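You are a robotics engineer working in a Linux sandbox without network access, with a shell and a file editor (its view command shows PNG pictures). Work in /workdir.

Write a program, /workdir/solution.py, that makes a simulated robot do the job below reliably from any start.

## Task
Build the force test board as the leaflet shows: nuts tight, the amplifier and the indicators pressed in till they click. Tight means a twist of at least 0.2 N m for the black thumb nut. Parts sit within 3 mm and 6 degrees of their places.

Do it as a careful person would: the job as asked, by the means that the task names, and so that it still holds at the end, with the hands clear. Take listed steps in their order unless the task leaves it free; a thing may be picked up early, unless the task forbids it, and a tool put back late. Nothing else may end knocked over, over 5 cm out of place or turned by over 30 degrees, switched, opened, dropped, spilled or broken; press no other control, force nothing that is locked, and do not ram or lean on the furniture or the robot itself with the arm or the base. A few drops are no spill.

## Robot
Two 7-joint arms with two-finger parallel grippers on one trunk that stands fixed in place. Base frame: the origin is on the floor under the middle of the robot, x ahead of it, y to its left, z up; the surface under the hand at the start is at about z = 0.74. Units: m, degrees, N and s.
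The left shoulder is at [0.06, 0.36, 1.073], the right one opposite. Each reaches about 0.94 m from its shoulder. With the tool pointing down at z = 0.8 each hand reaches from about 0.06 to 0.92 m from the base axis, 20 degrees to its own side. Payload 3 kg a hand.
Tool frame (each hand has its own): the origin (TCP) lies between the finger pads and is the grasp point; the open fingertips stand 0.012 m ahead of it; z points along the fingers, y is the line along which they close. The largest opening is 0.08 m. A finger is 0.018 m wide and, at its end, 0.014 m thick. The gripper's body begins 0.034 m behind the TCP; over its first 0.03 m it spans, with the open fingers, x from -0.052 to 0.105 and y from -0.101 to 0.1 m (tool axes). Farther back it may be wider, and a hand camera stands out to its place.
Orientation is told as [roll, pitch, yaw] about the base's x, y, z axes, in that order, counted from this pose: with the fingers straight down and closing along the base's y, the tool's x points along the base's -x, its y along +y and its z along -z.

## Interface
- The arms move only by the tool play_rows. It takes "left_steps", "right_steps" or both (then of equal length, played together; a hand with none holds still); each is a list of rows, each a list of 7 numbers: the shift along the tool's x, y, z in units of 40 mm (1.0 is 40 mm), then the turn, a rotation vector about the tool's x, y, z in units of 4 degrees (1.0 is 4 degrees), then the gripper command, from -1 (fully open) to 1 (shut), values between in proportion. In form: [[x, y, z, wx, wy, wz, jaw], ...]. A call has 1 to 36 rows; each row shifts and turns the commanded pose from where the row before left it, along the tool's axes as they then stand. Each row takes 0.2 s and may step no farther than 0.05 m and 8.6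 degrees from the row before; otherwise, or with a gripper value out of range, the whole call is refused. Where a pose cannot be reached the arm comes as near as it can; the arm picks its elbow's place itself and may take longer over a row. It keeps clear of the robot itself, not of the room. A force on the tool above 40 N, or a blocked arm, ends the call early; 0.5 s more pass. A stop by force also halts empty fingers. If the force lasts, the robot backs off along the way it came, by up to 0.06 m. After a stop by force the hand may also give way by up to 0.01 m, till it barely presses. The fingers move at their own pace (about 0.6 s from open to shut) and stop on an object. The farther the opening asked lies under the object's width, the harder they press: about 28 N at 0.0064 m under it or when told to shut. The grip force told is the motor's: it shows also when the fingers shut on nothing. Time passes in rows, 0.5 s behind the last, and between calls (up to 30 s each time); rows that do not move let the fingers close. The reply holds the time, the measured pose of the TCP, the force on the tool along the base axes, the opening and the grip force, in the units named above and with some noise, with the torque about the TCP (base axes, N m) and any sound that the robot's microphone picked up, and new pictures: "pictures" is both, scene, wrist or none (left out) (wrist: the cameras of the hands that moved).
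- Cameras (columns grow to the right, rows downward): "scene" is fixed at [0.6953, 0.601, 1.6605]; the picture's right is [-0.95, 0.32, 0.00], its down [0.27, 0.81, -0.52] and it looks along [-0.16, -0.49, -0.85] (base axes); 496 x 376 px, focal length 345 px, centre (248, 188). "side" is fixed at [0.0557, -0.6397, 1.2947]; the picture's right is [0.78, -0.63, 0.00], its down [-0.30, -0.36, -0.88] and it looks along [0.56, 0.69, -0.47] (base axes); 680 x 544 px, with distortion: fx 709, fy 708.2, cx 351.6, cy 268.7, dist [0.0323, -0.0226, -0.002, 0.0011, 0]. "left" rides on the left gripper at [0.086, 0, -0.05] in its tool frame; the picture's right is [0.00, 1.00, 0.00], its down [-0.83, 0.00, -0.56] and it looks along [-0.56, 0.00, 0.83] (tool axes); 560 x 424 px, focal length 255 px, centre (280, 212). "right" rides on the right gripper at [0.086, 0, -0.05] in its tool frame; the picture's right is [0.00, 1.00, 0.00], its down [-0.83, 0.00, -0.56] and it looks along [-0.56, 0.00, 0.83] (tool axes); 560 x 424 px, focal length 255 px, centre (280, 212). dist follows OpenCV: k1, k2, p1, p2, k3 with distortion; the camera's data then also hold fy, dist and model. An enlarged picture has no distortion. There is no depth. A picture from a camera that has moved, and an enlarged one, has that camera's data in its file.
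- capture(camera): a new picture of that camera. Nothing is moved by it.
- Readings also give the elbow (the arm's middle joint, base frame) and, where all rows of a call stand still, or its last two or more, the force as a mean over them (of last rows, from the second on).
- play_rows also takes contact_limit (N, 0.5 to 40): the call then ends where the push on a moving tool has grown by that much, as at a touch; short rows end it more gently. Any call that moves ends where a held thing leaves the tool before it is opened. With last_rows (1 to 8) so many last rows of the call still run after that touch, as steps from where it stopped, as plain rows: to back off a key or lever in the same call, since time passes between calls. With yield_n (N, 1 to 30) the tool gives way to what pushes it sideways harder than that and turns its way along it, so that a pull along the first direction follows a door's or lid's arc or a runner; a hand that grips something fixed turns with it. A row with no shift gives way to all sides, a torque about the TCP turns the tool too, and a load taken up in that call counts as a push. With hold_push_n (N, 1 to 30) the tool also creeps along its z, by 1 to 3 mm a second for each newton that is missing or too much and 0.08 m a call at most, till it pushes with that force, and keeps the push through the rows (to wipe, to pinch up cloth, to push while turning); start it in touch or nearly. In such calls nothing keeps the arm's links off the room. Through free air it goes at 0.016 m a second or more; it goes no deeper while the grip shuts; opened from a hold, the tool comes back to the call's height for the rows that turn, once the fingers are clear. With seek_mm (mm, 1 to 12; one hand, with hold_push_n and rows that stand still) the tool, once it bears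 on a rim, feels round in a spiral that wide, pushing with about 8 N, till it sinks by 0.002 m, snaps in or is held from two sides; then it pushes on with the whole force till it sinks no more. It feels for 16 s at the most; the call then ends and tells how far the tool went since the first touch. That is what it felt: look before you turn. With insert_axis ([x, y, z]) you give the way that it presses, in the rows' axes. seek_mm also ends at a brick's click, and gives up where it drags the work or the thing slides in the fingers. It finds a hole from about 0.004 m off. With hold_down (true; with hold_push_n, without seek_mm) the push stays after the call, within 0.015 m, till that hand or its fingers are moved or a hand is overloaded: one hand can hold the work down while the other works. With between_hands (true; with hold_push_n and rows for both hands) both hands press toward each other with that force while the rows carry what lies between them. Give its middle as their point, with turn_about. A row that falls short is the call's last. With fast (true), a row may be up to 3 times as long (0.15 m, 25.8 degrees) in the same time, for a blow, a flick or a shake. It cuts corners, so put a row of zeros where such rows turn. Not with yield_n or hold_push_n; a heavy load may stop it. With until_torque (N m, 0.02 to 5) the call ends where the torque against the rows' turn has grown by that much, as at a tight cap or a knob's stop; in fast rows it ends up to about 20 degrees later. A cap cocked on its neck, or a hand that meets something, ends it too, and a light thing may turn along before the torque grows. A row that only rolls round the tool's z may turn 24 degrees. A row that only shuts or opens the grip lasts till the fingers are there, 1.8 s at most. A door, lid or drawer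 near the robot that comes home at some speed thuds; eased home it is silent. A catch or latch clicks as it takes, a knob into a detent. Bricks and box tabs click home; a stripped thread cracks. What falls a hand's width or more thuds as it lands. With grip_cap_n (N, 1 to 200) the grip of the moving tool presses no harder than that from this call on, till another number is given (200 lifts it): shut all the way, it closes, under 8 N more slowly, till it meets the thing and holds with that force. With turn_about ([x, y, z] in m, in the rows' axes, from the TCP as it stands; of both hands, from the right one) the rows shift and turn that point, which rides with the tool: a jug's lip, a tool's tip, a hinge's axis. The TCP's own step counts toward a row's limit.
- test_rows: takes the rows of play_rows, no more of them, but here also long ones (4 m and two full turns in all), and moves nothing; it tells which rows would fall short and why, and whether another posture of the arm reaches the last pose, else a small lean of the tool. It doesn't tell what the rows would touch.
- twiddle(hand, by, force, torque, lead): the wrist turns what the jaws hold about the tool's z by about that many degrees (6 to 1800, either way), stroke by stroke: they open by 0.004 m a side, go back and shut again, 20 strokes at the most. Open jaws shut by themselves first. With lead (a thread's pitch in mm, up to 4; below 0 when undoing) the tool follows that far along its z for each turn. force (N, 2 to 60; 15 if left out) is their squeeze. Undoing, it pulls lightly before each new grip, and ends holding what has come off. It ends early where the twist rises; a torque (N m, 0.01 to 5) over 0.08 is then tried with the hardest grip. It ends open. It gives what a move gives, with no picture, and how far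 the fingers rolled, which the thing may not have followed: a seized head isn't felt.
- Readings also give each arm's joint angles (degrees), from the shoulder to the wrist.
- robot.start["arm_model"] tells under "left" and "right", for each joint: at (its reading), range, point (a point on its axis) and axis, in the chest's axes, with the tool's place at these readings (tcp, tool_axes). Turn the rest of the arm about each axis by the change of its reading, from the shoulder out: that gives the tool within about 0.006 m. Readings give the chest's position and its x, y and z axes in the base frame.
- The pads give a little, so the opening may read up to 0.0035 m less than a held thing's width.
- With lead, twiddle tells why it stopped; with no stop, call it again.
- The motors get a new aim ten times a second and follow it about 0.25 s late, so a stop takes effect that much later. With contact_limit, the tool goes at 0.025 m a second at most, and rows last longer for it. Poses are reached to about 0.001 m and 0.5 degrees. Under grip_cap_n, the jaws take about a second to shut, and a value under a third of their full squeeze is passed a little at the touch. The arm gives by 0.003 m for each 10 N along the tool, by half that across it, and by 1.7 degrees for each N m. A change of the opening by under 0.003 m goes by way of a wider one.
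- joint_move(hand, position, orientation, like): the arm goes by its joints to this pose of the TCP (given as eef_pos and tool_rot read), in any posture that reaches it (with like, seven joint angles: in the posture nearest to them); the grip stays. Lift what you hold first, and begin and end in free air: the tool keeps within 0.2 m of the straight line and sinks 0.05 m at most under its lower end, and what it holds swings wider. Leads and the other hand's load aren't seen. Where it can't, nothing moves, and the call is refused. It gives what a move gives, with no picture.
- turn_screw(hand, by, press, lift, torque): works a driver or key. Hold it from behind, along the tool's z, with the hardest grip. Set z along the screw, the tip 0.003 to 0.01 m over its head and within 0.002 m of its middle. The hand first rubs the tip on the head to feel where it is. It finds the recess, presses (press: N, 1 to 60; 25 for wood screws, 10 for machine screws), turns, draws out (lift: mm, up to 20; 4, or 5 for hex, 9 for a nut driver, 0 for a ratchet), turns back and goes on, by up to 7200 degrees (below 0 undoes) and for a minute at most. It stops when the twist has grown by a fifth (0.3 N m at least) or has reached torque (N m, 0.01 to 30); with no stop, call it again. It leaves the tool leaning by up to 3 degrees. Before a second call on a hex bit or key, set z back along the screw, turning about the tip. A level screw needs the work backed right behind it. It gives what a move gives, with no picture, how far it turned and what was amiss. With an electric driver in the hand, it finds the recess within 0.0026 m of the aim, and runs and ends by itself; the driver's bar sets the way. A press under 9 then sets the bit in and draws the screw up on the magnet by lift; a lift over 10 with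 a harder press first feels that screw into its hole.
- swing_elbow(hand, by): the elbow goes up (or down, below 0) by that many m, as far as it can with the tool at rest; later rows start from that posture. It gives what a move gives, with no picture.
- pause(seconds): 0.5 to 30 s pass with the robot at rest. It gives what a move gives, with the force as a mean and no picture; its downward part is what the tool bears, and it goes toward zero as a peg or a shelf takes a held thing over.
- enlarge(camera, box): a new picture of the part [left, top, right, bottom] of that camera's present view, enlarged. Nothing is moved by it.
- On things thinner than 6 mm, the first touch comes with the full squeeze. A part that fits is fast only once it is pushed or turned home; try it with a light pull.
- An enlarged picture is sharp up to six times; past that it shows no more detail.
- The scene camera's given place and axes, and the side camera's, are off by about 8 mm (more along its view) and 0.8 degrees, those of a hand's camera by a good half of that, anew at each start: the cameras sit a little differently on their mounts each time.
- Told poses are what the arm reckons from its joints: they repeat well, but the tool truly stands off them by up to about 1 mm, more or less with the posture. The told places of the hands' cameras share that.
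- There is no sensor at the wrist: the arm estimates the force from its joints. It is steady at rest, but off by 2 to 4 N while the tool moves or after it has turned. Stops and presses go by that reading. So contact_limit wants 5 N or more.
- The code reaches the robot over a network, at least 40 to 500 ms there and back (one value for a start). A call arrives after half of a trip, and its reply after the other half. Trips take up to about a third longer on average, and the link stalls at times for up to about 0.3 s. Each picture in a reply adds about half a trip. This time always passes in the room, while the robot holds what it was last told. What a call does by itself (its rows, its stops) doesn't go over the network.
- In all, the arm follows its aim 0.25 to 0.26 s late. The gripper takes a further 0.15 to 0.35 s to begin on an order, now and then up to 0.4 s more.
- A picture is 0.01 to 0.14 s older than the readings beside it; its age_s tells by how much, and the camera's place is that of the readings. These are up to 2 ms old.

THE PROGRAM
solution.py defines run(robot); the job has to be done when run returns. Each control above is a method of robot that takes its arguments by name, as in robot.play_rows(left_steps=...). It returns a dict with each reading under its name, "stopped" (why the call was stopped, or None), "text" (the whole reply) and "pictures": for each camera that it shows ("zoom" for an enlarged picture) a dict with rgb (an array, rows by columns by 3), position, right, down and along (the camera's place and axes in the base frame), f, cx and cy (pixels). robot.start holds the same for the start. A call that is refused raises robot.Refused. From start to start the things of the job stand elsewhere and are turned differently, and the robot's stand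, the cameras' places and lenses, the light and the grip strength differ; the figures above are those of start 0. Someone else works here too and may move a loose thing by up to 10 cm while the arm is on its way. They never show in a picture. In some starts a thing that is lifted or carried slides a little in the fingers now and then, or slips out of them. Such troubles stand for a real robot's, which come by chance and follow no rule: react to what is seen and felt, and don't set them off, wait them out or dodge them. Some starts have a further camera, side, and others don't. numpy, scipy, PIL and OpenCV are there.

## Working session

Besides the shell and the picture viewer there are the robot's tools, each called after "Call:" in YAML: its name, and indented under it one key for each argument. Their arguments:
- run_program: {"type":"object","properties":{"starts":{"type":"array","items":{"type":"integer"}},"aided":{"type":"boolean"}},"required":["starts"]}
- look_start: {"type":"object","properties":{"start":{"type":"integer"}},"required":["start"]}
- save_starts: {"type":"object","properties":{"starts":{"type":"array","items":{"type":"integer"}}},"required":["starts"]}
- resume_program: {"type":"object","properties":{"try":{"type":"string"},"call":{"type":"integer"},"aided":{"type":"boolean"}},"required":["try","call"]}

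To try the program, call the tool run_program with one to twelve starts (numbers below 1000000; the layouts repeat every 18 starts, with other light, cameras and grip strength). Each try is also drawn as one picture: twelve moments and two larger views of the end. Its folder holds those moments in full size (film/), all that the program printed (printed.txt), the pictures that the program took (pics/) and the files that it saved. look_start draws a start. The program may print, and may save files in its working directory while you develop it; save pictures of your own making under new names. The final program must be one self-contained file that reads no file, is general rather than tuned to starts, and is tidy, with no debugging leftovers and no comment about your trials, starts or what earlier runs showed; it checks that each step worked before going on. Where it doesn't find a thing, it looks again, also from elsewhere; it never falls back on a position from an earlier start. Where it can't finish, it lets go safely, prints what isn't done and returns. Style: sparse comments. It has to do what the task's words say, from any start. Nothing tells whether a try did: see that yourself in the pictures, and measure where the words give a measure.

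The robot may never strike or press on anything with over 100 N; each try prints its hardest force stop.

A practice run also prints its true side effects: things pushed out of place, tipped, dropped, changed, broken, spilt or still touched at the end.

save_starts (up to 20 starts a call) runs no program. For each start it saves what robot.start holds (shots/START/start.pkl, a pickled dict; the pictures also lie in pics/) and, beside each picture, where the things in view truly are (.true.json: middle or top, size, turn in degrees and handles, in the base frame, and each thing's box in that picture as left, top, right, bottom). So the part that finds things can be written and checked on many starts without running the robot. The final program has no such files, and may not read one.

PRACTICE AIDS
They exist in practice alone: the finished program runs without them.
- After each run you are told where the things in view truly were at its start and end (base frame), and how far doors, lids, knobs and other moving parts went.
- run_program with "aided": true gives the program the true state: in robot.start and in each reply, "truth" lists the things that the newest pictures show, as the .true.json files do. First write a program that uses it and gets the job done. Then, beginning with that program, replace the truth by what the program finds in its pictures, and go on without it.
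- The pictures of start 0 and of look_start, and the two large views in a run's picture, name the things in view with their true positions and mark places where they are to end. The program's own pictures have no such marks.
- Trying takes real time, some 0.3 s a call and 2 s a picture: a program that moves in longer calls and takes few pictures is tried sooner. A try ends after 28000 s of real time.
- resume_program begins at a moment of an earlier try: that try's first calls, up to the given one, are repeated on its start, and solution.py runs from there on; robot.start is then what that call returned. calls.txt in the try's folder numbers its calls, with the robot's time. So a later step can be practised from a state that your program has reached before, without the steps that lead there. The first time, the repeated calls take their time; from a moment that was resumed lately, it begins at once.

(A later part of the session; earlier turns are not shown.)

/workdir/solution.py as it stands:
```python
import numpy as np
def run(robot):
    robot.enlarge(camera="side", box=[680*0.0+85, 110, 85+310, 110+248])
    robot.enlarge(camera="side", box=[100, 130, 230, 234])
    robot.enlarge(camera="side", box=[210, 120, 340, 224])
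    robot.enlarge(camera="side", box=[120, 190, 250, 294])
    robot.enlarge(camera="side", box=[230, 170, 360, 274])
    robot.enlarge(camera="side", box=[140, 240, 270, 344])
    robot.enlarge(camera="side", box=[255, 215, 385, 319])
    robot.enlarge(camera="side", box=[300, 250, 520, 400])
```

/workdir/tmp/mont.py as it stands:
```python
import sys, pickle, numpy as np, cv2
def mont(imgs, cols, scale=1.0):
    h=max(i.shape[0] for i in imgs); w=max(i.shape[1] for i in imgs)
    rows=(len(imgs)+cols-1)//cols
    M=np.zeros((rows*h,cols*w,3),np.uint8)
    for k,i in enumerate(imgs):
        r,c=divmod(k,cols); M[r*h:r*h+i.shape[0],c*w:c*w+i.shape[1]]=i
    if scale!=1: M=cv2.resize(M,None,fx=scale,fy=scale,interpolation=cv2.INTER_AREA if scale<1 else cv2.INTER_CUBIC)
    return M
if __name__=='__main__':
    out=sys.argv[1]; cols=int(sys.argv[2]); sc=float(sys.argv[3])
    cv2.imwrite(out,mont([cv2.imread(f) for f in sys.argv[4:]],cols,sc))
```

View /workdir/tmp/m.png

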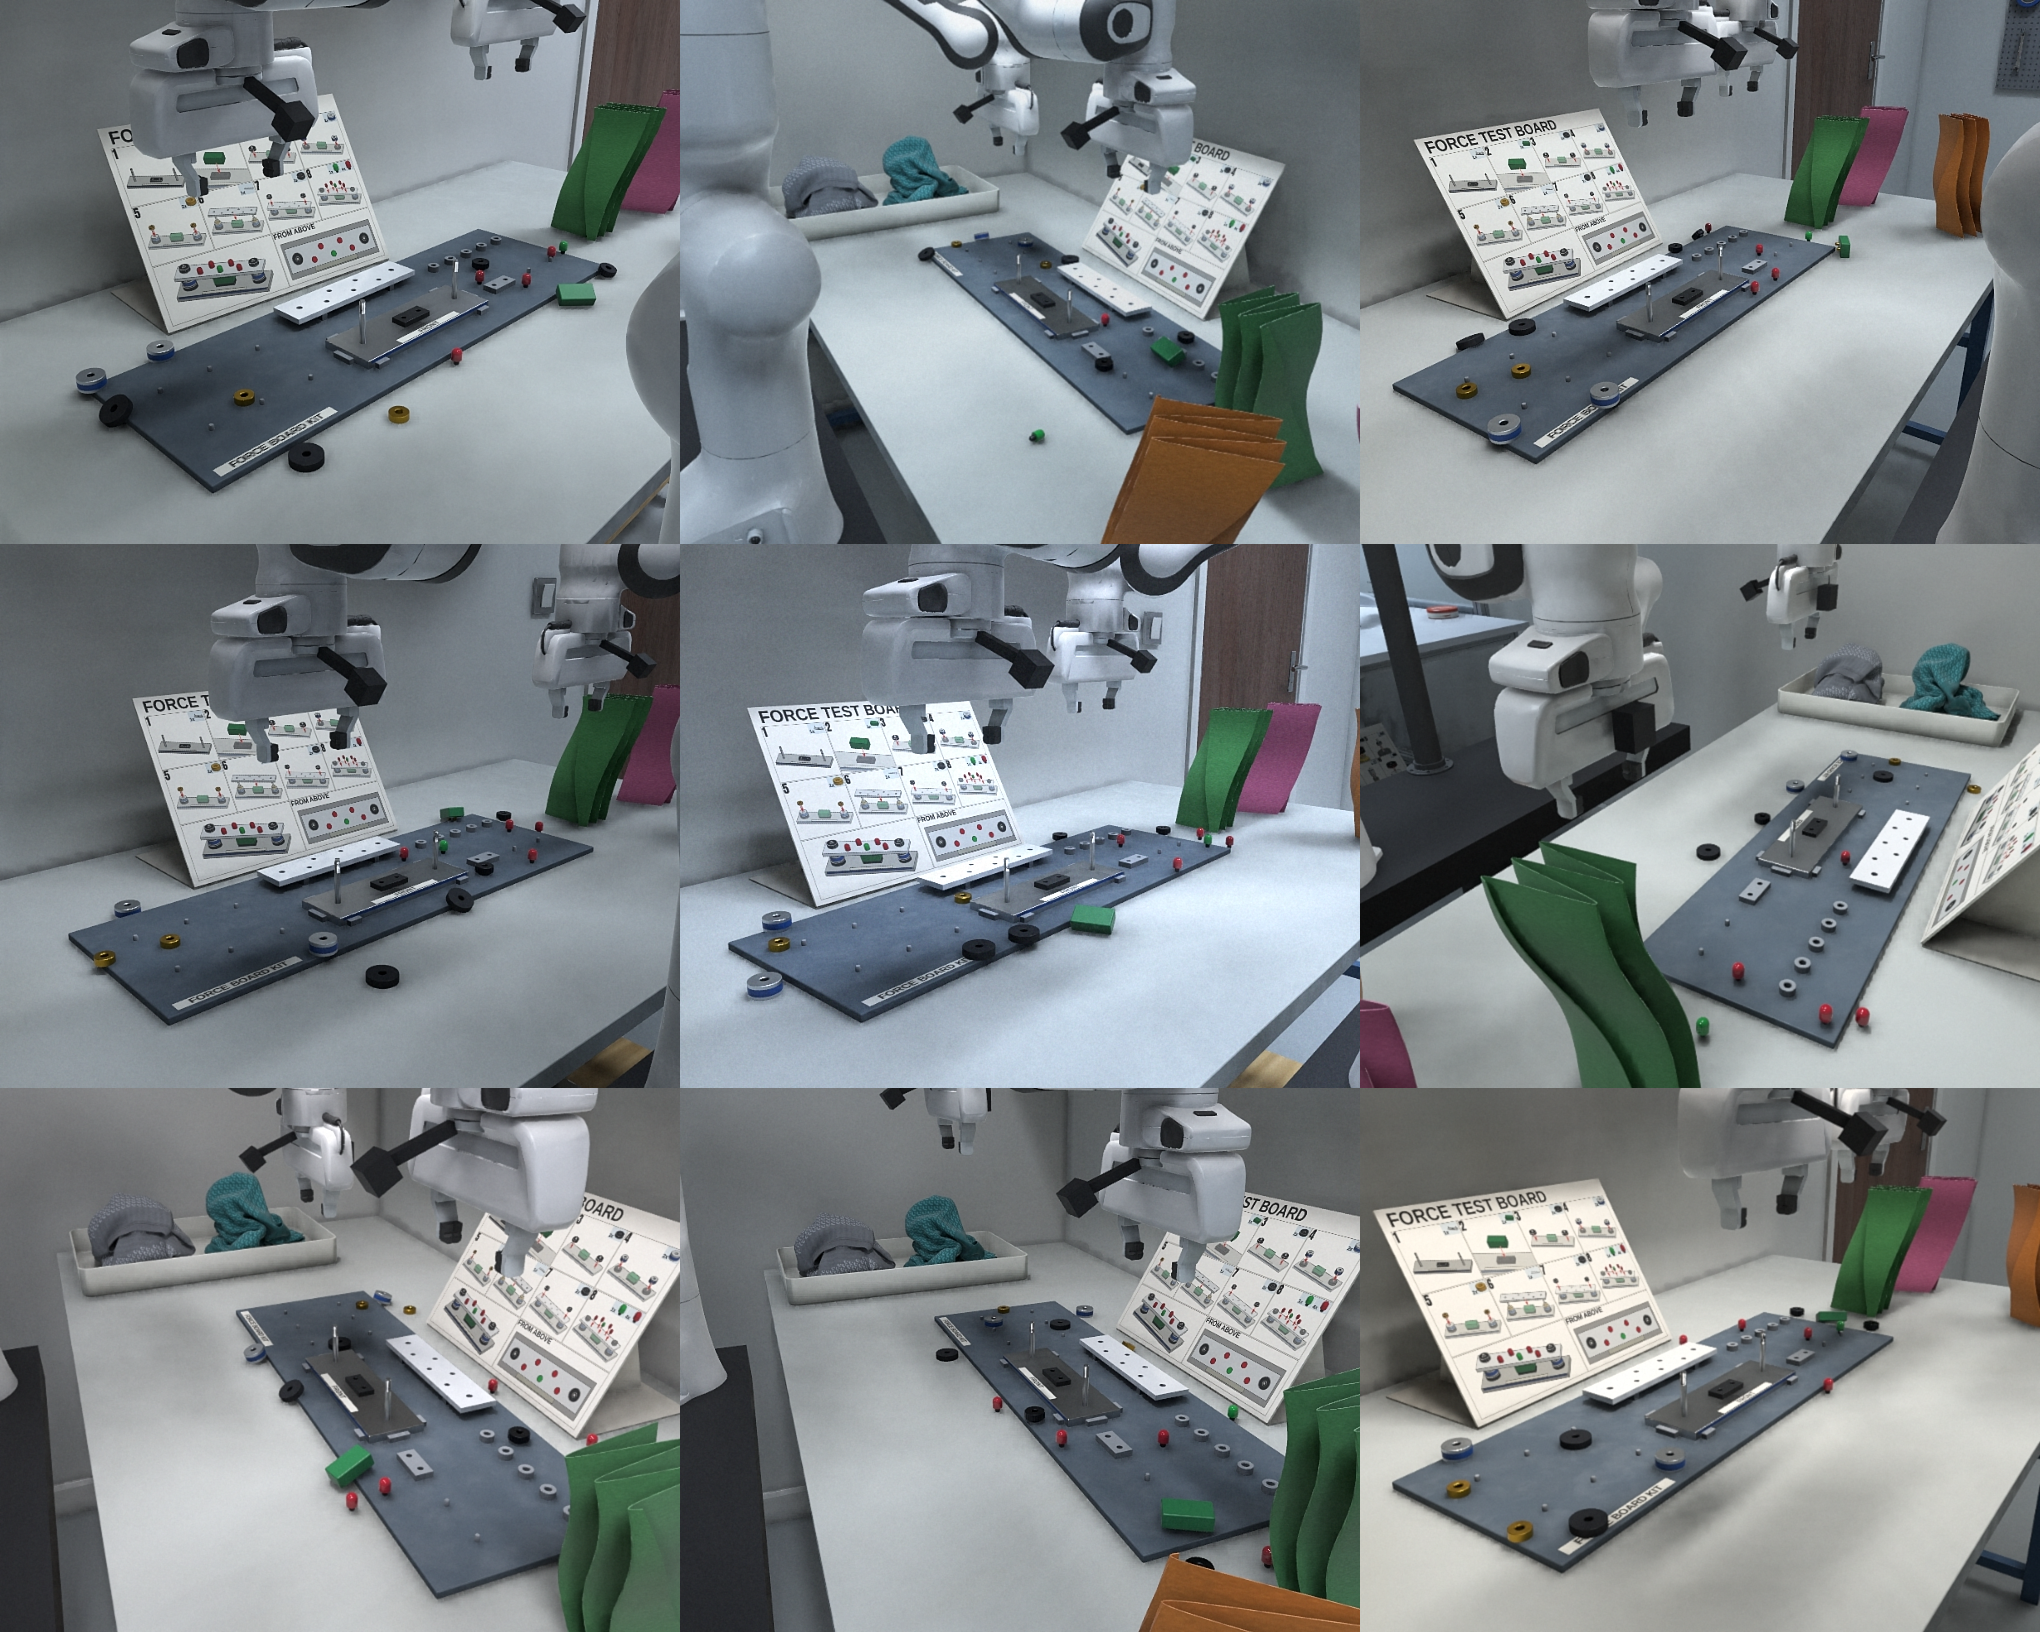

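View /workdir/tmp/m2.png

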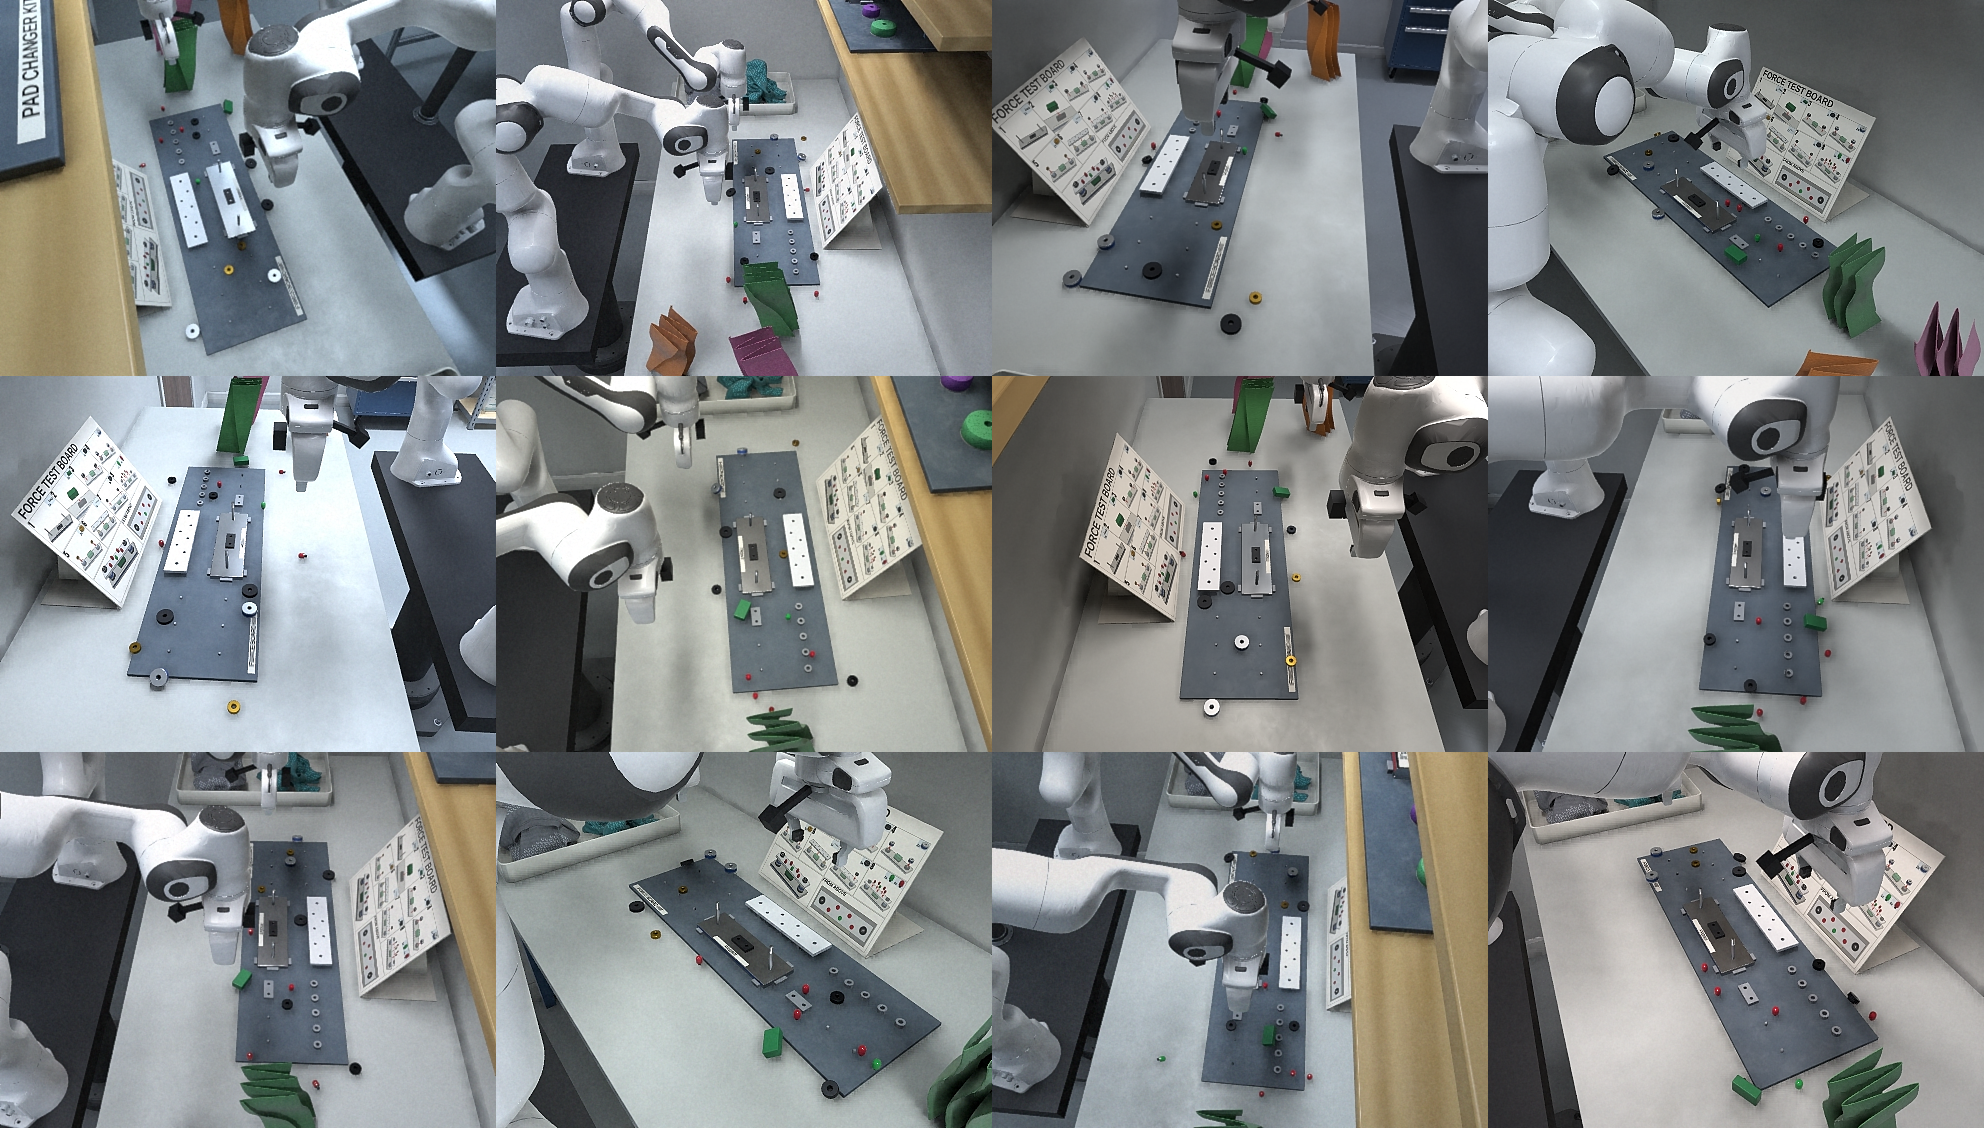

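```bash
cd /workdir; mkdir -p dev; cat > dev/exlib.py <<'E'
import time, pickle
import numpy as np
from scipy.spatial.transform import Rotation as Rot
R0 = np.diag([-1.0, 1.0, -1.0])
def rot(yaw=0.0, pitch=0.0, roll=0.0):
    return Rot.from_euler('ZYX', [yaw, pitch, roll], degrees=True).as_matrix() @ R0
LOG=[]
class Arm:
    def __init__(s, robot, side):
        s.r, s.side = robot, side; s.jaw=-1.0; s.take(robot.start)
    def take(s, rep):
        s.rep=rep
        s.p=np.array(rep[s.side+'_eef_pos']); s.R=Rot.from_euler('xyz',rep[s.side+'_tool_rot'],degrees=True).as_matrix()@R0
        s.f=np.array(rep[s.side+'_ft_force']); s.w=rep[s.side+'_width']
        return rep
    def rows(s,p,R,step=0.045,turn=8.0,hold=0):
        rv=Rot.from_matrix(s.R.T@R).as_rotvec(degrees=True); d=np.array(p)-s.p
        n=int(max(1,np.ceil(np.linalg.norm(d)/step),np.ceil(np.linalg.norm(rv)/turn)))
        out=[];C=s.R
        for i in range(n):
            out.append([*(C.T@d/n/0.04),*(rv/n/4),s.jaw]); C=C@Rot.from_rotvec(rv/n,degrees=True).as_matrix()
        out+=[[0]*6+[s.jaw]]*hold
        return [[float(x) for x in r] for r in out]
    def play(s,rows,**k):
        return s.take(s.r.play_rows(**{s.side+'_steps':rows},**k))
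    def go(s,p,R=None,step=0.045,hold=1,say=True,**k):
        R=s.R if R is None else R
        rows=s.rows(p,R,step,hold=hold)
        for i in range(0,len(rows),36):
            rep=s.play(rows[i:i+36],**k)
        if say: print(s.side,'go',np.round(p,4),'err mm',np.round((s.p-p)*1e3,1),'deg %.2f'%np.degrees(Rot.from_matrix(s.R.T@R).magnitude()),'f',s.f,'w',s.w,'t',rep['time'],rep['stopped'])
        return rep
    def grip(s,width,**k):
        s.jaw=float(np.clip(1-width/0.04,-1,1)); return s.play([[0]*6+[s.jaw]],**k)
    def cam(s):
        return s.r.capture(camera=s.side)['pictures'][s.side]
    def zoom(s,P,size):
        c=s.p+s.R@np.array([0.086,0,-0.05]); d=s.R.T@(np.array(P)-c)
        z=d@[-0.562,0,0.827]; u=280+255*d[1]/z; v=212+255*(d@[-0.827,0,-0.562])/z
        w=max(255*size/z,560/6); w=min(w,560); h=w*424/560
        l=np.clip(u-w/2,0,560-w); t=np.clip(v-h/2,0,424-h)
        return s.r.enlarge(camera=s.side,box=[float(l),float(t),float(l+w),float(t+h)])['pictures']['zoom']
def truth(rep,name):
    t=rep['truth']; t=t['things'] if isinstance(t,dict) else t
    return [o for o in t if o['name']==name]
E
cat > dev/ex1.py <<'E'
def run(robot):
    print(type(robot.start['truth']), str(robot.start['truth'])[:300])
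    L,Rr=Arm(robot,'left'),Arm(robot,'right')
    B=np.array(truth(robot.start,'force board base')[0]['centre']); B[2]=0.75
    t0=time.time()
    Rr.go([0.42,-0.35,1.05],rot(),pictures='wrist')
    rep=L.go([B[0]+0.05,B[1],1.03],rot(0,34),pictures='wrist'); print(rep['text']); print([k for k in rep])
    L.zoom(B+[0.06,0,0.01],0.3)
    L.go([B[0]+0.05,B[1],0.90],rot(0,20),pictures='wrist')
    L.zoom(B+[0,0,0.02],0.07)
    L.zoom(B+[0,0.09,0.06],0.07)
    L.zoom(B+[0.125,0.06,0.02],0.14)
    L.zoom(B+[0.125,-0.06,0.02],0.14)
    L.go([B[0]-0.01,B[1]+0.05,0.87],rot(0,0),pictures='wrist')
    L.zoom(B+[0,0.09,0.06],0.05)
    L.zoom(B+[0,0,0.02],0.07)
    Rr.go([0.50,-0.20,1.05],rot(0,25),pictures='wrist')
    L.go([0.5,0.35,1.0],rot(0,25),pictures='wrist')
    Rr.go([0.55,-0.12,0.9],rot(0,0),pictures='wrist')
    for o in truth(robot.start,'black thumb nut')+truth(robot.start,'green amplifier'):
        Rr.zoom(o['centre'],0.07)
    for i in range(3):
        Rr.play([[0]*6+[-1]]); print(Rr.p, Rr.rep['time'])
    print('real',time.time()-t0)
E
cat dev/exlib.py dev/ex1.py > solution.py
```

```text
(no output)
```

Call:
run_program:
  starts: [11]
  aided: true

```text
start 11: the program ran to its end; ended at 22 s after 20 calls; force stops 0; side effects: none; picture: runs/003_start11/film.png
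truly, at the start (base frame, m): rubber damper middle [0.775, 0.372, 0.751], turned 5.0 degrees; load cell middle [0.562, 0.486, 0.758], turned 68.0 degrees; brass spacer middle [0.647, 0.391, 0.754], turned 172.0 degrees; rubber damper middle [0.743, 0.307, 0.755], turned -105.0 degrees; load cell middle [0.516, 0.377, 0.758], turned 75.0 degrees; brass spacer middle [0.666, 0.458, 0.754], turned -179.0 degrees; white lamp panel middle [0.715, 0.105, 0.766], turned -90.0 degrees; black thumb nut middle [0.773, -0.188, 0.752], turned -165.0 degrees; black thumb nut middle [0.755, -0.083, 0.757], turned -141.0 degrees; green amplifier middle [0.489, -0.277, 0.755], turned -62.0 degrees; red indicator middle [0.608, -0.156, 0.761], turned -88.0 degrees; red indicator middle [0.523, -0.063, 0.761], turned -133.0 degrees; green indicator middle [0.575, -0.306, 0.751], turned -63.0 degrees; red indicator middle [0.523, 0.009, 0.761], turned 175.0 degrees; red indicator middle [0.783, -0.24, 0.751], turned 113.0 degrees; force board base middle [0.59, 0.105, 0.786], turned -90.0 degrees
truly, at the end (base frame, m): rubber damper middle [0.775, 0.372, 0.751], turned 5.0 degrees; load cell middle [0.562, 0.486, 0.758], turned 68.0 degrees; brass spacer middle [0.647, 0.391, 0.754], turned 172.0 degrees; rubber damper middle [0.743, 0.307, 0.755], turned -105.0 degrees; load cell middle [0.516, 0.377, 0.758], turned 75.0 degrees; brass spacer middle [0.666, 0.458, 0.754], turned -179.0 degrees; white lamp panel middle [0.715, 0.105, 0.766], turned -90.0 degrees; black thumb nut middle [0.773, -0.188, 0.752], turned -165.0 degrees; black thumb nut middle [0.755, -0.083, 0.757], turned -141.0 degrees; green amplifier middle [0.489, -0.277, 0.755], turned -62.0 degrees; red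 indicator middle [0.608, -0.156, 0.761], turned -88.0 degrees; red indicator middle [0.523, -0.063, 0.761], turned -133.0 degrees; green indicator middle [0.575, -0.306, 0.751], turned -63.0 degrees; red indicator middle [0.523, 0.009, 0.761], turned 175.0 degrees; red indicator middle [0.783, -0.24, 0.751], turned 113.0 degrees; force board base middle [0.59, 0.105, 0.786], turned -90.0 degrees
<class 'list'> [{'name': 'rubber damper', 'centre': [0.775, 0.372, 0.751], 'size': [0.038, 0.038, 0.01], 'yaw': 5.0, 'tilt': 21, 'foot_top_z': [0.739, 0.763]}, {'name': 'load cell', 'centre': [0.562, 0.486, 0.758], 'size': [0.034, 0.034, 0.016], 'yaw': 68.0, 'tilt': 0, 'foot_top_z': [0.75, 0.766]}, {'name': 'brass
right go [ 0.42 -0.35  1.05] err mm [-0.1 -0.6  0.4] deg 0.17 f [-1.1 -0.9  2. ] w 0.08 t 2.3 None
left go [0.64  0.105 1.03 ] err mm [ 0.4 -0.3 -0.1] deg 0.20 f [2.3 0.  0.2] w 0.08 t 4.6 None
time: 4.6
left_eef_pos: [0.6404, 0.1047, 1.0299]
left_tool_rot: [0.0, 33.8, 0.0]
left_ft_force: [2.3, 0.0, 0.2]
left_ft_torque: [0.12, 0.14, 0.1]
left_width: 0.08
left_finger_force: 0.0
left_joint angles: [13.9, 42.4, 9.7, 60.8, 6.3, 108.6, 23.2]
left_elbow: [0.322, 0.281, 1.2509]
right_eef_pos: [0.4204, -0.3506, 1.0499]
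right_tool_rot: [-0.1, 0.0, 0.1]
right_ft_force: [-2.1, 0.1, -0.6]
right_ft_torque: [-0.03, -0.24, 0.03]
right_width: 0.08
right_finger_force: 0.0
right_joint angles: [5.2, -32.3, -3.5, 153.3, -2.3, 59.0, 3.3]
right_elbow: [-0.039, -0.3741, 1.3839]
left joints allow a turn about the tool's z of: [250.0, -100.0]
chest position: [-0.0, -0.0001, 1.073]
chest axes: [[1.0, -0.0001, 0.0], [0.0001, 1.0, 0.0001], [0.0, -0.0001, 1.0]]
['stopped', 'text', 'time', 'left_eef_pos', 'left_tool_rot', 'left_ft_force', 'left_ft_torque', 'left_width', 'left_finger_force', 'left_joint angles', 'left_elbow', 'right_eef_pos', 'right_tool_rot', 'right_ft_force', 'right_ft_torque', 'right_width', 'right_finger_force', 'right_joint angles', 'right_elbow', "left joints allow a turn about the tool's z of", 'chest position', 'chest axes', 'truth', 'pictures']
left go [0.64  0.105 0.9  ] err mm [-0.7  0.   0.1] deg 0.19 f [ 1.8 -0.4 -0.3] w 0.08 t 6.7 None
left go [0.58  0.155 0.87 ] err mm [-0.5  0.  -0.2] deg 0.36 f [ 0.2  0.6 -1.5] w 0.08 t 10.0 None
right go [ 0.5  -0.2   1.05] err mm [ 0.1 -0.2  0.2] deg 0.20 f [-1.7 -0.2  0.6] w 0.08 t 12.7 None
left go [0.5  0.35 1.  ] err mm [-0.8 -0.8  0.6] deg 0.36 f [ 0.4 -0.9 -0.9] w 0.08 t 15.0 None
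right go [ 0.55 -0.12  0.9 ] err mm [ 0.1  0.6 -0.4] deg 0.24 f [-0.2 -0.9  1.5] w 0.08 t 17.1 None
[ 0.55   -0.1195  0.8995] 19.5
[ 0.55   -0.1195  0.8995] 20.5
[ 0.55   -0.1195  0.8995] 21.4
real 25.859289407730103
```

Call:
save_starts:
  starts: [18,22,1006,54011]

```text
shots/18: start.pkl, pics/000_scene.true.json, pics/000_right.true.json, pics/000_left.true.json, pics/000_side.true.json
shots/22: start.pkl, pics/000_scene.true.json, pics/000_right.true.json, pics/000_left.true.json, pics/000_side.true.json
shots/1006: start.pkl, pics/000_scene.true.json, pics/000_right.true.json, pics/000_left.true.json, pics/000_side.true.json
shots/54011: start.pkl, pics/000_scene.true.json, pics/000_right.true.json, pics/000_left.true.json, pics/000_side.true.json
```

```bash
cd /workdir; ls runs; cat runs/*start11/printed.txt; ls runs/*start11/pics/*.png | xargs -n1 basename | tr '\n' ' '; python3 - <<'E'
import json,os
for i in (18,22,1006,54011):
    t=json.load(open(f'shots/{i}/pics/000_scene.true.json'))['things']; u=json.load(open(f'shots/{i%18}/pics/000_scene.true.json'))['things']
    print(i, os.listdir(f'shots/{i}/pics')[:0], [(a['centre']==b['centre'],a['tilt']==b['tilt']) for a,b in zip(t,u)][:6], os.path.exists(f'shots/{i}/pics/000_side.png'), open(f'shots/{i}/pics/000_left.json').read())
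E
```

```text
002_start4
003_start11
<class 'list'> [{'name': 'rubber damper', 'centre': [0.775, 0.372, 0.751], 'size': [0.038, 0.038, 0.01], 'yaw': 5.0, 'tilt': 21, 'foot_top_z': [0.739, 0.763]}, {'name': 'load cell', 'centre': [0.562, 0.486, 0.758], 'size': [0.034, 0.034, 0.016], 'yaw': 68.0, 'tilt': 0, 'foot_top_z': [0.75, 0.766]}, {'name': 'brass
right go [ 0.42 -0.35  1.05] err mm [-0.1 -0.6  0.4] deg 0.17 f [-1.1 -0.9  2. ] w 0.08 t 2.3 None
left go [0.64  0.105 1.03 ] err mm [ 0.4 -0.3 -0.1] deg 0.20 f [2.3 0.  0.2] w 0.08 t 4.6 None
time: 4.6
left_eef_pos: [0.6404, 0.1047, 1.0299]
left_tool_rot: [0.0, 33.8, 0.0]
left_ft_force: [2.3, 0.0, 0.2]
left_ft_torque: [0.12, 0.14, 0.1]
left_width: 0.08
left_finger_force: 0.0
left_joint angles: [13.9, 42.4, 9.7, 60.8, 6.3, 108.6, 23.2]
left_elbow: [0.322, 0.281, 1.2509]
right_eef_pos: [0.4204, -0.3506, 1.0499]
right_tool_rot: [-0.1, 0.0, 0.1]
right_ft_force: [-2.1, 0.1, -0.6]
right_ft_torque: [-0.03, -0.24, 0.03]
right_width: 0.08
right_finger_force: 0.0
right_joint angles: [5.2, -32.3, -3.5, 153.3, -2.3, 59.0, 3.3]
right_elbow: [-0.039, -0.3741, 1.3839]
left joints allow a turn about the tool's z of: [250.0, -100.0]
chest position: [-0.0, -0.0001, 1.073]
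chest axes: [[1.0, -0.0001, 0.0], [0.0001, 1.0, 0.0001], [0.0, -0.0001, 1.0]]
['stopped', 'text', 'time', 'left_eef_pos', 'left_tool_rot', 'left_ft_force', 'left_ft_torque', 'left_width', 'left_finger_force', 'left_joint angles', 'left_elbow', 'right_eef_pos', 'right_tool_rot', 'right_ft_force', 'right_ft_torque', 'right_width', 'right_finger_force', 'right_joint angles', 'right_elbow', "left joints allow a turn about the tool's z of", 'chest position', 'chest axes', 'truth', 'pictures']
left go [0.64  0.105 0.9  ] err mm [-0.7  0.   0.1] deg 0.19 f [ 1.8 -0.4 -0.3] w 0.08 t 6.7 None
left go [0.58  0.155 0.87 ] err mm [-0.5  0.  -0.2] deg 0.36 f [ 0.2  0.6 -1.5] w 0.08 t 10.0 None
right go [ 0.5  -0.2   1.05] err mm [ 0.1 -0.2  0.2] deg 0.20 f [-1.7 -0.2  0.6] w 0.08 t 12.7 None
left go [0.5  0.35 1.  ] err mm [-0.8 -0.8  0.6] deg 0.36 f [ 0.4 -0.9 -0.9] w 0.08 t 15.0 None
right go [ 0.55 -0.12  0.9 ] err mm [ 0.1  0.6 -0.4] deg 0.24 f [-0.2 -0.9  1.5] w 0.08 t 17.1 None
[ 0.55   -0.1195  0.8995] 19.5
[ 0.55   -0.1195  0.8995] 20.5
[ 0.55   -0.1195  0.8995] 21.4
real 25.859289407730103
000_left.png 000_right.png 000_scene.png 000_side.png 001_right.png 002_left.png 003_zoom.png 004_left.png 006_zoom.png 007_zoom.png 008_zoom.png 009_zoom.png 010_left.png 011_zoom.png 012_zoom.png 013_right.png 015_left.png 016_right.png 017_zoom.png 018_zoom.png 020_zoom.png 18 [] [(True, True), (True, True), (True, True), (True, True), (True, True), (True, True)] True {"position": [0.4609, 0.2993, 1.1046], "right": [0.0001, 1.0, -0.0004], "down": [0.8262, 0.0002, 0.5634], "along": [0.5634, -0.0004, -0.8262], "f": 255.2, "cx": 280.0, "cy": 212.0, "age_s": 0.082}
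22 [] [(True, True), (True, True), (True, True), (True, True), (True, True), (True, True)] True {"position": [0.4772, 0.2418, 1.0408], "right": [-0.0004, 1.0, -0.0003], "down": [0.8267, 0.0005, 0.5626], "along": [0.5626, -0.0, -0.8267], "f": 255.2, "cx": 280.0, "cy": 212.0, "age_s": 0.071}
1006 [] [(True, True), (True, True), (True, True), (True, True), (True, True), (True, True)] True {"position": [0.459, 0.2552, 1.1436], "right": [-0.0005, 1.0, -0.0004], "down": [0.8276, 0.0007, 0.5613], "along": [0.5613, -0.0, -0.8276], "f": 255.2, "cx": 280.0, "cy": 212.0, "age_s": 0.029}
54011 [] [(True, True), (True, True), (True, True), (True, True), (True, True), (True, True)] True {"position": [0.4279, 0.2982, 1.0858], "right": [-0.0003, 1.0, 0.0003], "down": [0.8275, 0.0001, 0.5613], "along": [0.5613, 0.0005, -0.8275], "f": 255.2, "cx": 280.0, "cy": 212.0, "age_s": 0.095}
```

```bash
cd /workdir; P=runs/003_start11/pics; python3 tmp/mont.py tmp/m.png 4 0.9 $P/{001_right,002_left,003_zoom,004_left,006_zoom,007_zoom,008_zoom,009_zoom,010_left,011_zoom,012_zoom,013_right,015_left,016_right,017_zoom,018_zoom}.png; cat $P/006_zoom.json
```

```text
{"position": [0.5754, 0.1051, 0.9775], "right": [0.0015, 1.0, 0.0025], "down": [0.9696, -0.0021, 0.2444], "along": [0.2444, 0.0021, -0.9696], "f": 1529.9, "cx": 282.4, "cy": 485.7, "age_s": 0.045}
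```

View /workdir/tmp/m.png

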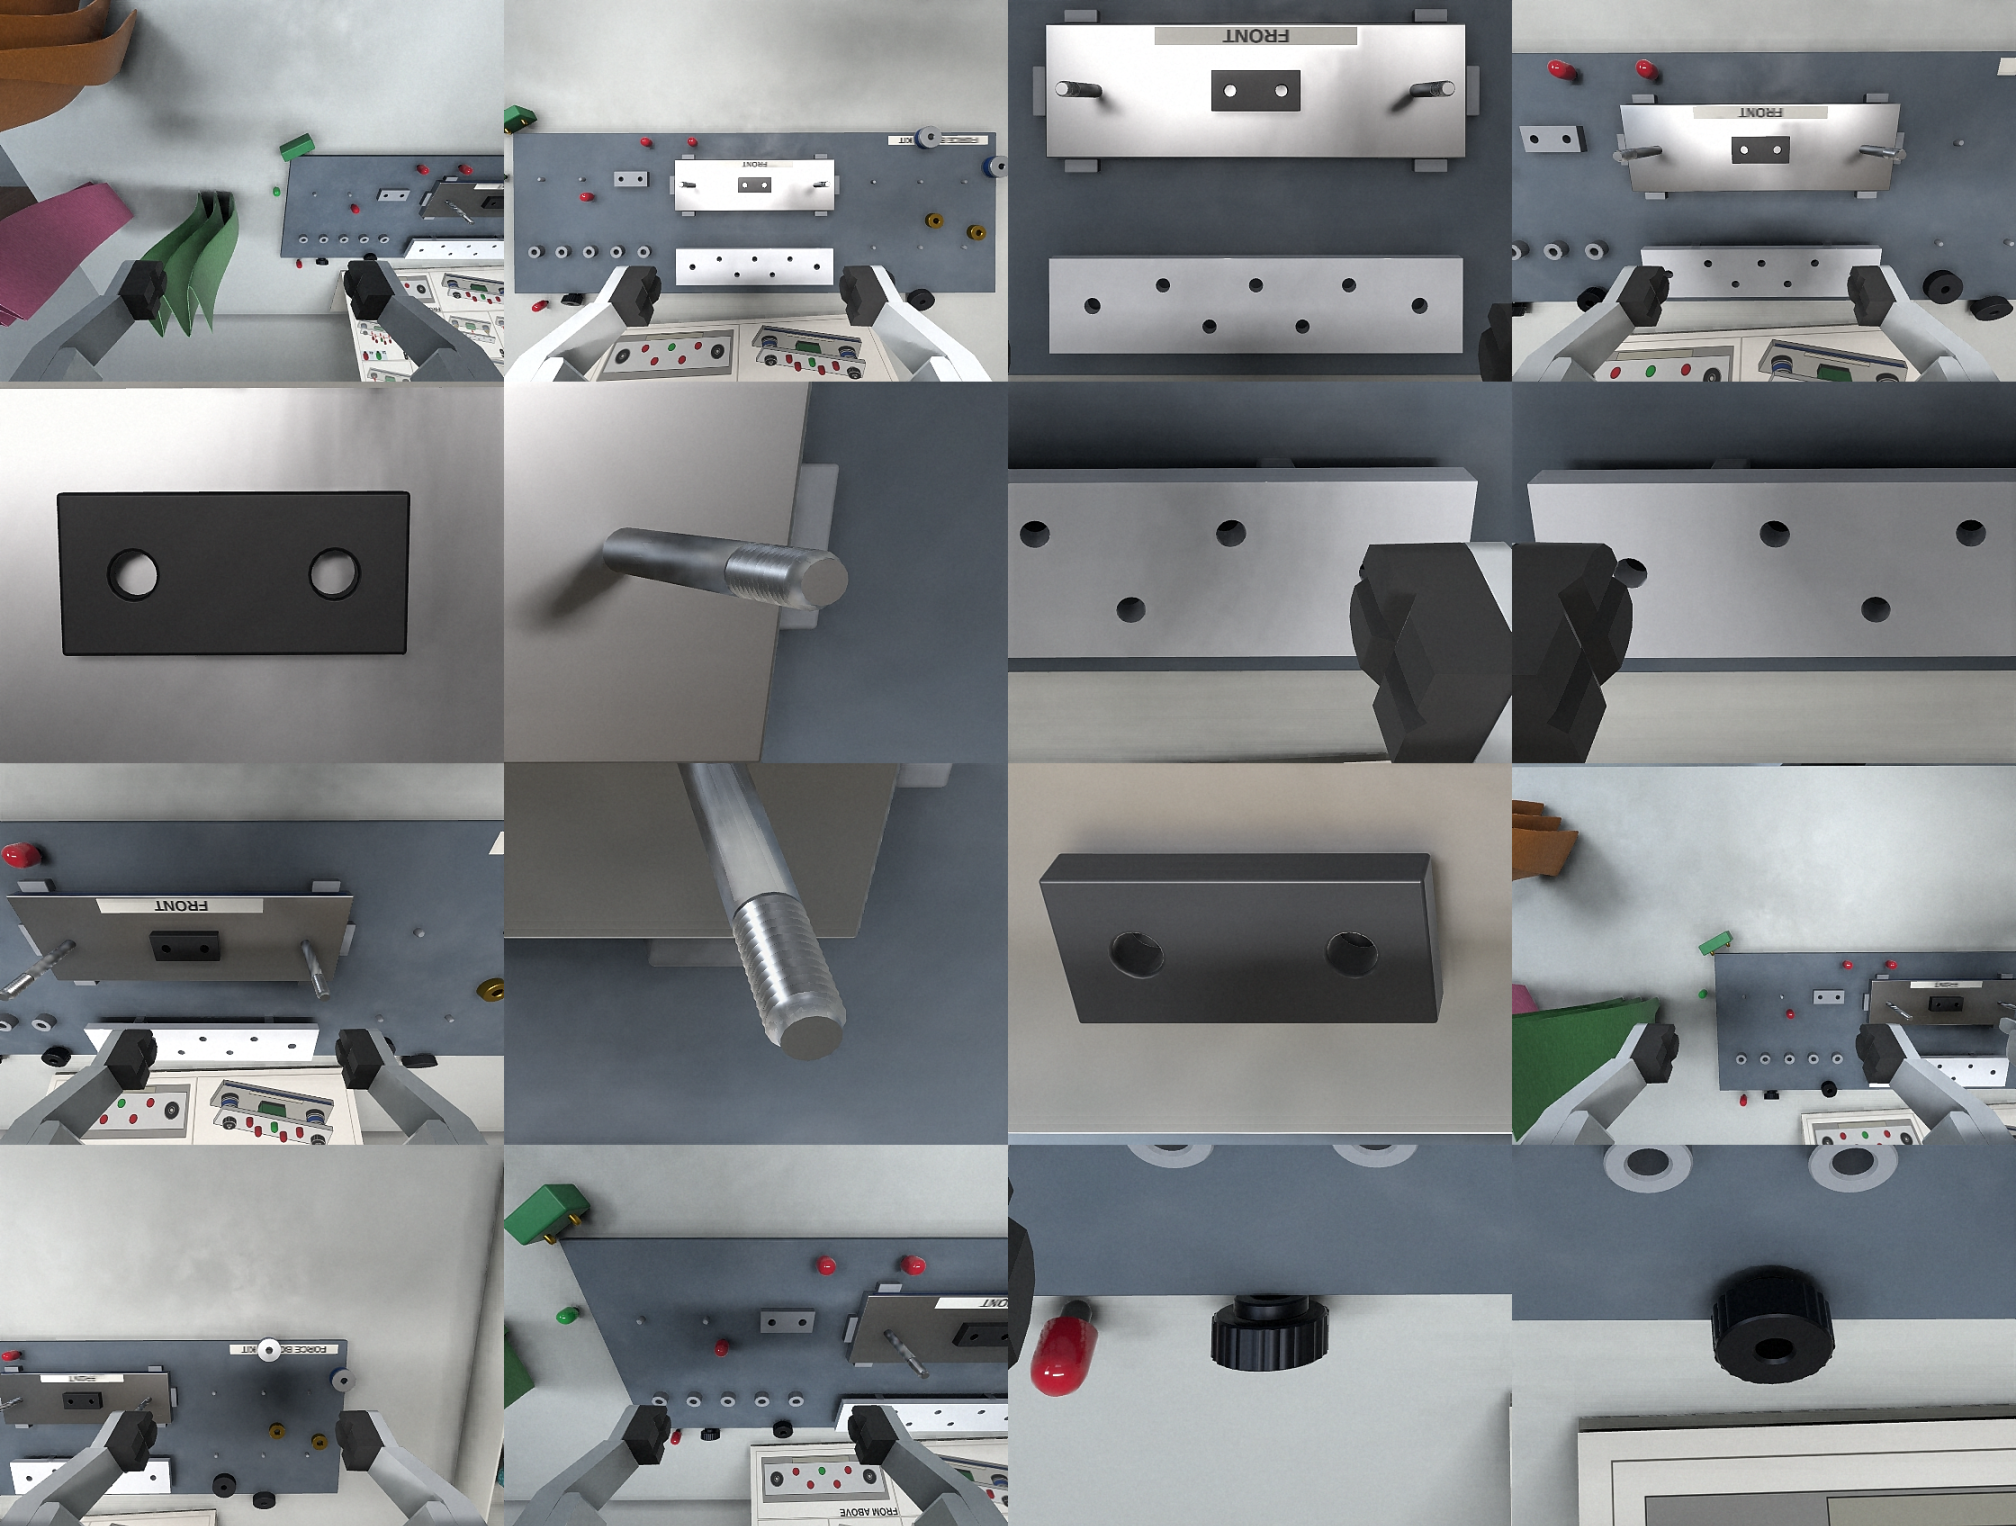

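```bash
cd /workdir; cat > dev/pic.py <<'E'
import json, numpy as np, cv2
def load(path):
    path=path.replace('.png','')
    j=json.load(open(path+'.json')); j['rgb']=cv2.imread(path+'.png')[:,:,::-1].copy()
    for k in('position','right','down','along'): j[k]=np.array(j[k])
    return j
def proj(c,P):
    d=np.asarray(P,float)-c['position']; z=d@c['along']
    return np.stack([c['cx']+c['f']*(d@c['right'])/z, c['cy']+c['f']*(d@c['down'])/z],-1)
def ray(c,uv):
    uv=np.asarray(uv,float); return c['along']+((uv[...,:1]-c['cx'])*c['right']+(uv[...,1:]-c['cy'])*c['down'])/c['f']
def onz(c,uv,z):
    r=ray(c,uv); return c['position']+r*((z-c['position'][2])/r[...,2:])
def tri(cs,uvs):
    A=np.zeros((3,3));b=np.zeros(3)
    for c,uv in zip(cs,uvs):
        r=ray(c,uv);r/=np.linalg.norm(r);M=np.eye(3)-np.outer(r,r);A+=M;b+=M@c['position']
    return np.linalg.solve(A,b)
E
python3 - <<'E'
import sys; sys.path.insert(0,'dev')
from pic import *
P='runs/003_start11/pics/'
c=load(P+'003_zoom'); g=cv2.cvtColor(c['rgb'],cv2.COLOR_RGB2GRAY)
n,l,st,ce=cv2.connectedComponentsWithStats((g<90).astype(np.uint8))
for i in range(1,n):
    if 100<st[i,4]<400: print('hole',np.round(onz(c,ce[i],0.77)[:2]*1e3,1), 'd',round(2*np.sqrt(st[i,4]/np.pi)*(c['position'][2]-0.77)/c['f']*1e3,2))
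for t,z in((110,0.76),):
  n,l,st,ce=cv2.connectedComponentsWithStats((g>t).astype(np.uint8))
  for i in range(1,n):
    if st[i,4]>80:
        x,y,w,h,a=st[i]
        for z in (0.76,0.77): print(a,z,np.round(onz(c,[x-.5,y-.5],z)[:2]*1e3,1),np.round(onz(c,[x+w-.5,y+h-.5],z)[:2]*1e3,1))
c=load(P+'002_left')
im=cv2.resize(c['rgb'][:,:,::-1],None,fx=3,fy=3,interpolation=cv2.INTER_CUBIC)
for x in np.arange(0.45,0.9,0.05):
  for y in np.arange(-0.3,0.55,0.05):
    u=(proj(c,[x,y,0.75])+.5)*3; cv2.drawMarker(im,tuple(u.astype(int)),(0,255,255),cv2.MARKER_CROSS,8)
    if abs(y-0.3)<0.01 or abs(x-0.45)<0.01: cv2.putText(im,'%.2f,%.2f'%(x,y),tuple(u.astype(int)),0,0.4,(255,0,0))
cv2.imwrite('tmp/m.png',im)
for nm,uv,z in [('tray near r',(10,147),.75),('tray far',(200,326),.75),('tray l',(546,147),.75),('hold1',(34,280),.758),('hold2',(64,280),.758),('hold5',(155,280),.758),('leaflet foot',(280,360),.74)]:
    print(nm,np.round(onz(c,uv,z),4))
E
```

```text
hole [558.5  93.7] d 6.0
hole [703.3  48.6] d 8.11
hole [703.2 102.6] d 8.11
hole [703.1 156.6] d 8.13
hole [715.3   7.6] d 9.32
hole [715.  197.6] d 9.17
hole [727.3  75.6] d 8.24
hole [727.2 129.7] d 8.17
356 0.76 [542.  -11.6] [549.    7.2]
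356 0.77 [543.6  -8.3] [550.3   9.9]
117 0.76 [550.   84.9] [550.4 147.6]
117 0.77 [551.3  85.4] [551.7 146.4]
61189 0.76 [550.6 -22.8] [629.7 227.1]
61189 0.77 [551.9 -19.3] [628.7 223.7]
453 0.76 [575.8 -30.4] [604.7 -25. ]
453 0.77 [576.4 -26.6] [604.5 -21.4]
135 0.76 [586.4  83.3] [593.9  90.8]
135 0.77 [586.7  83.9] [594.   91.2]
129 0.76 [586.9 113.9] [593.3 120.8]
129 0.77 [587.1 113.6] [593.4 120.4]
214 0.76 [634.3 -11.7] [638.5   7.6]
214 0.77 [633.2  -8.4] [637.4  10.3]
46095 0.76 [690.2 -21.4] [747.  226.5]
46095 0.77 [687.6 -17.9] [742.8 223.1]
459 0.76 [760.3 -45.7] [764.   10.8]
459 0.77 [755.8 -41.6] [759.4  13.4]
tray near r [ 0.5052 -0.2864  0.75  ]
tray far [ 0.7652 -0.0118  0.75  ]
tray l [0.505  0.4898 0.75  ]
hold1 [ 0.696  -0.2453  0.758 ]
hold2 [ 0.696  -0.2026  0.758 ]
hold5 [ 0.696  -0.0731  0.758 ]
leaflet foot [0.8208 0.1047 0.74  ]
```

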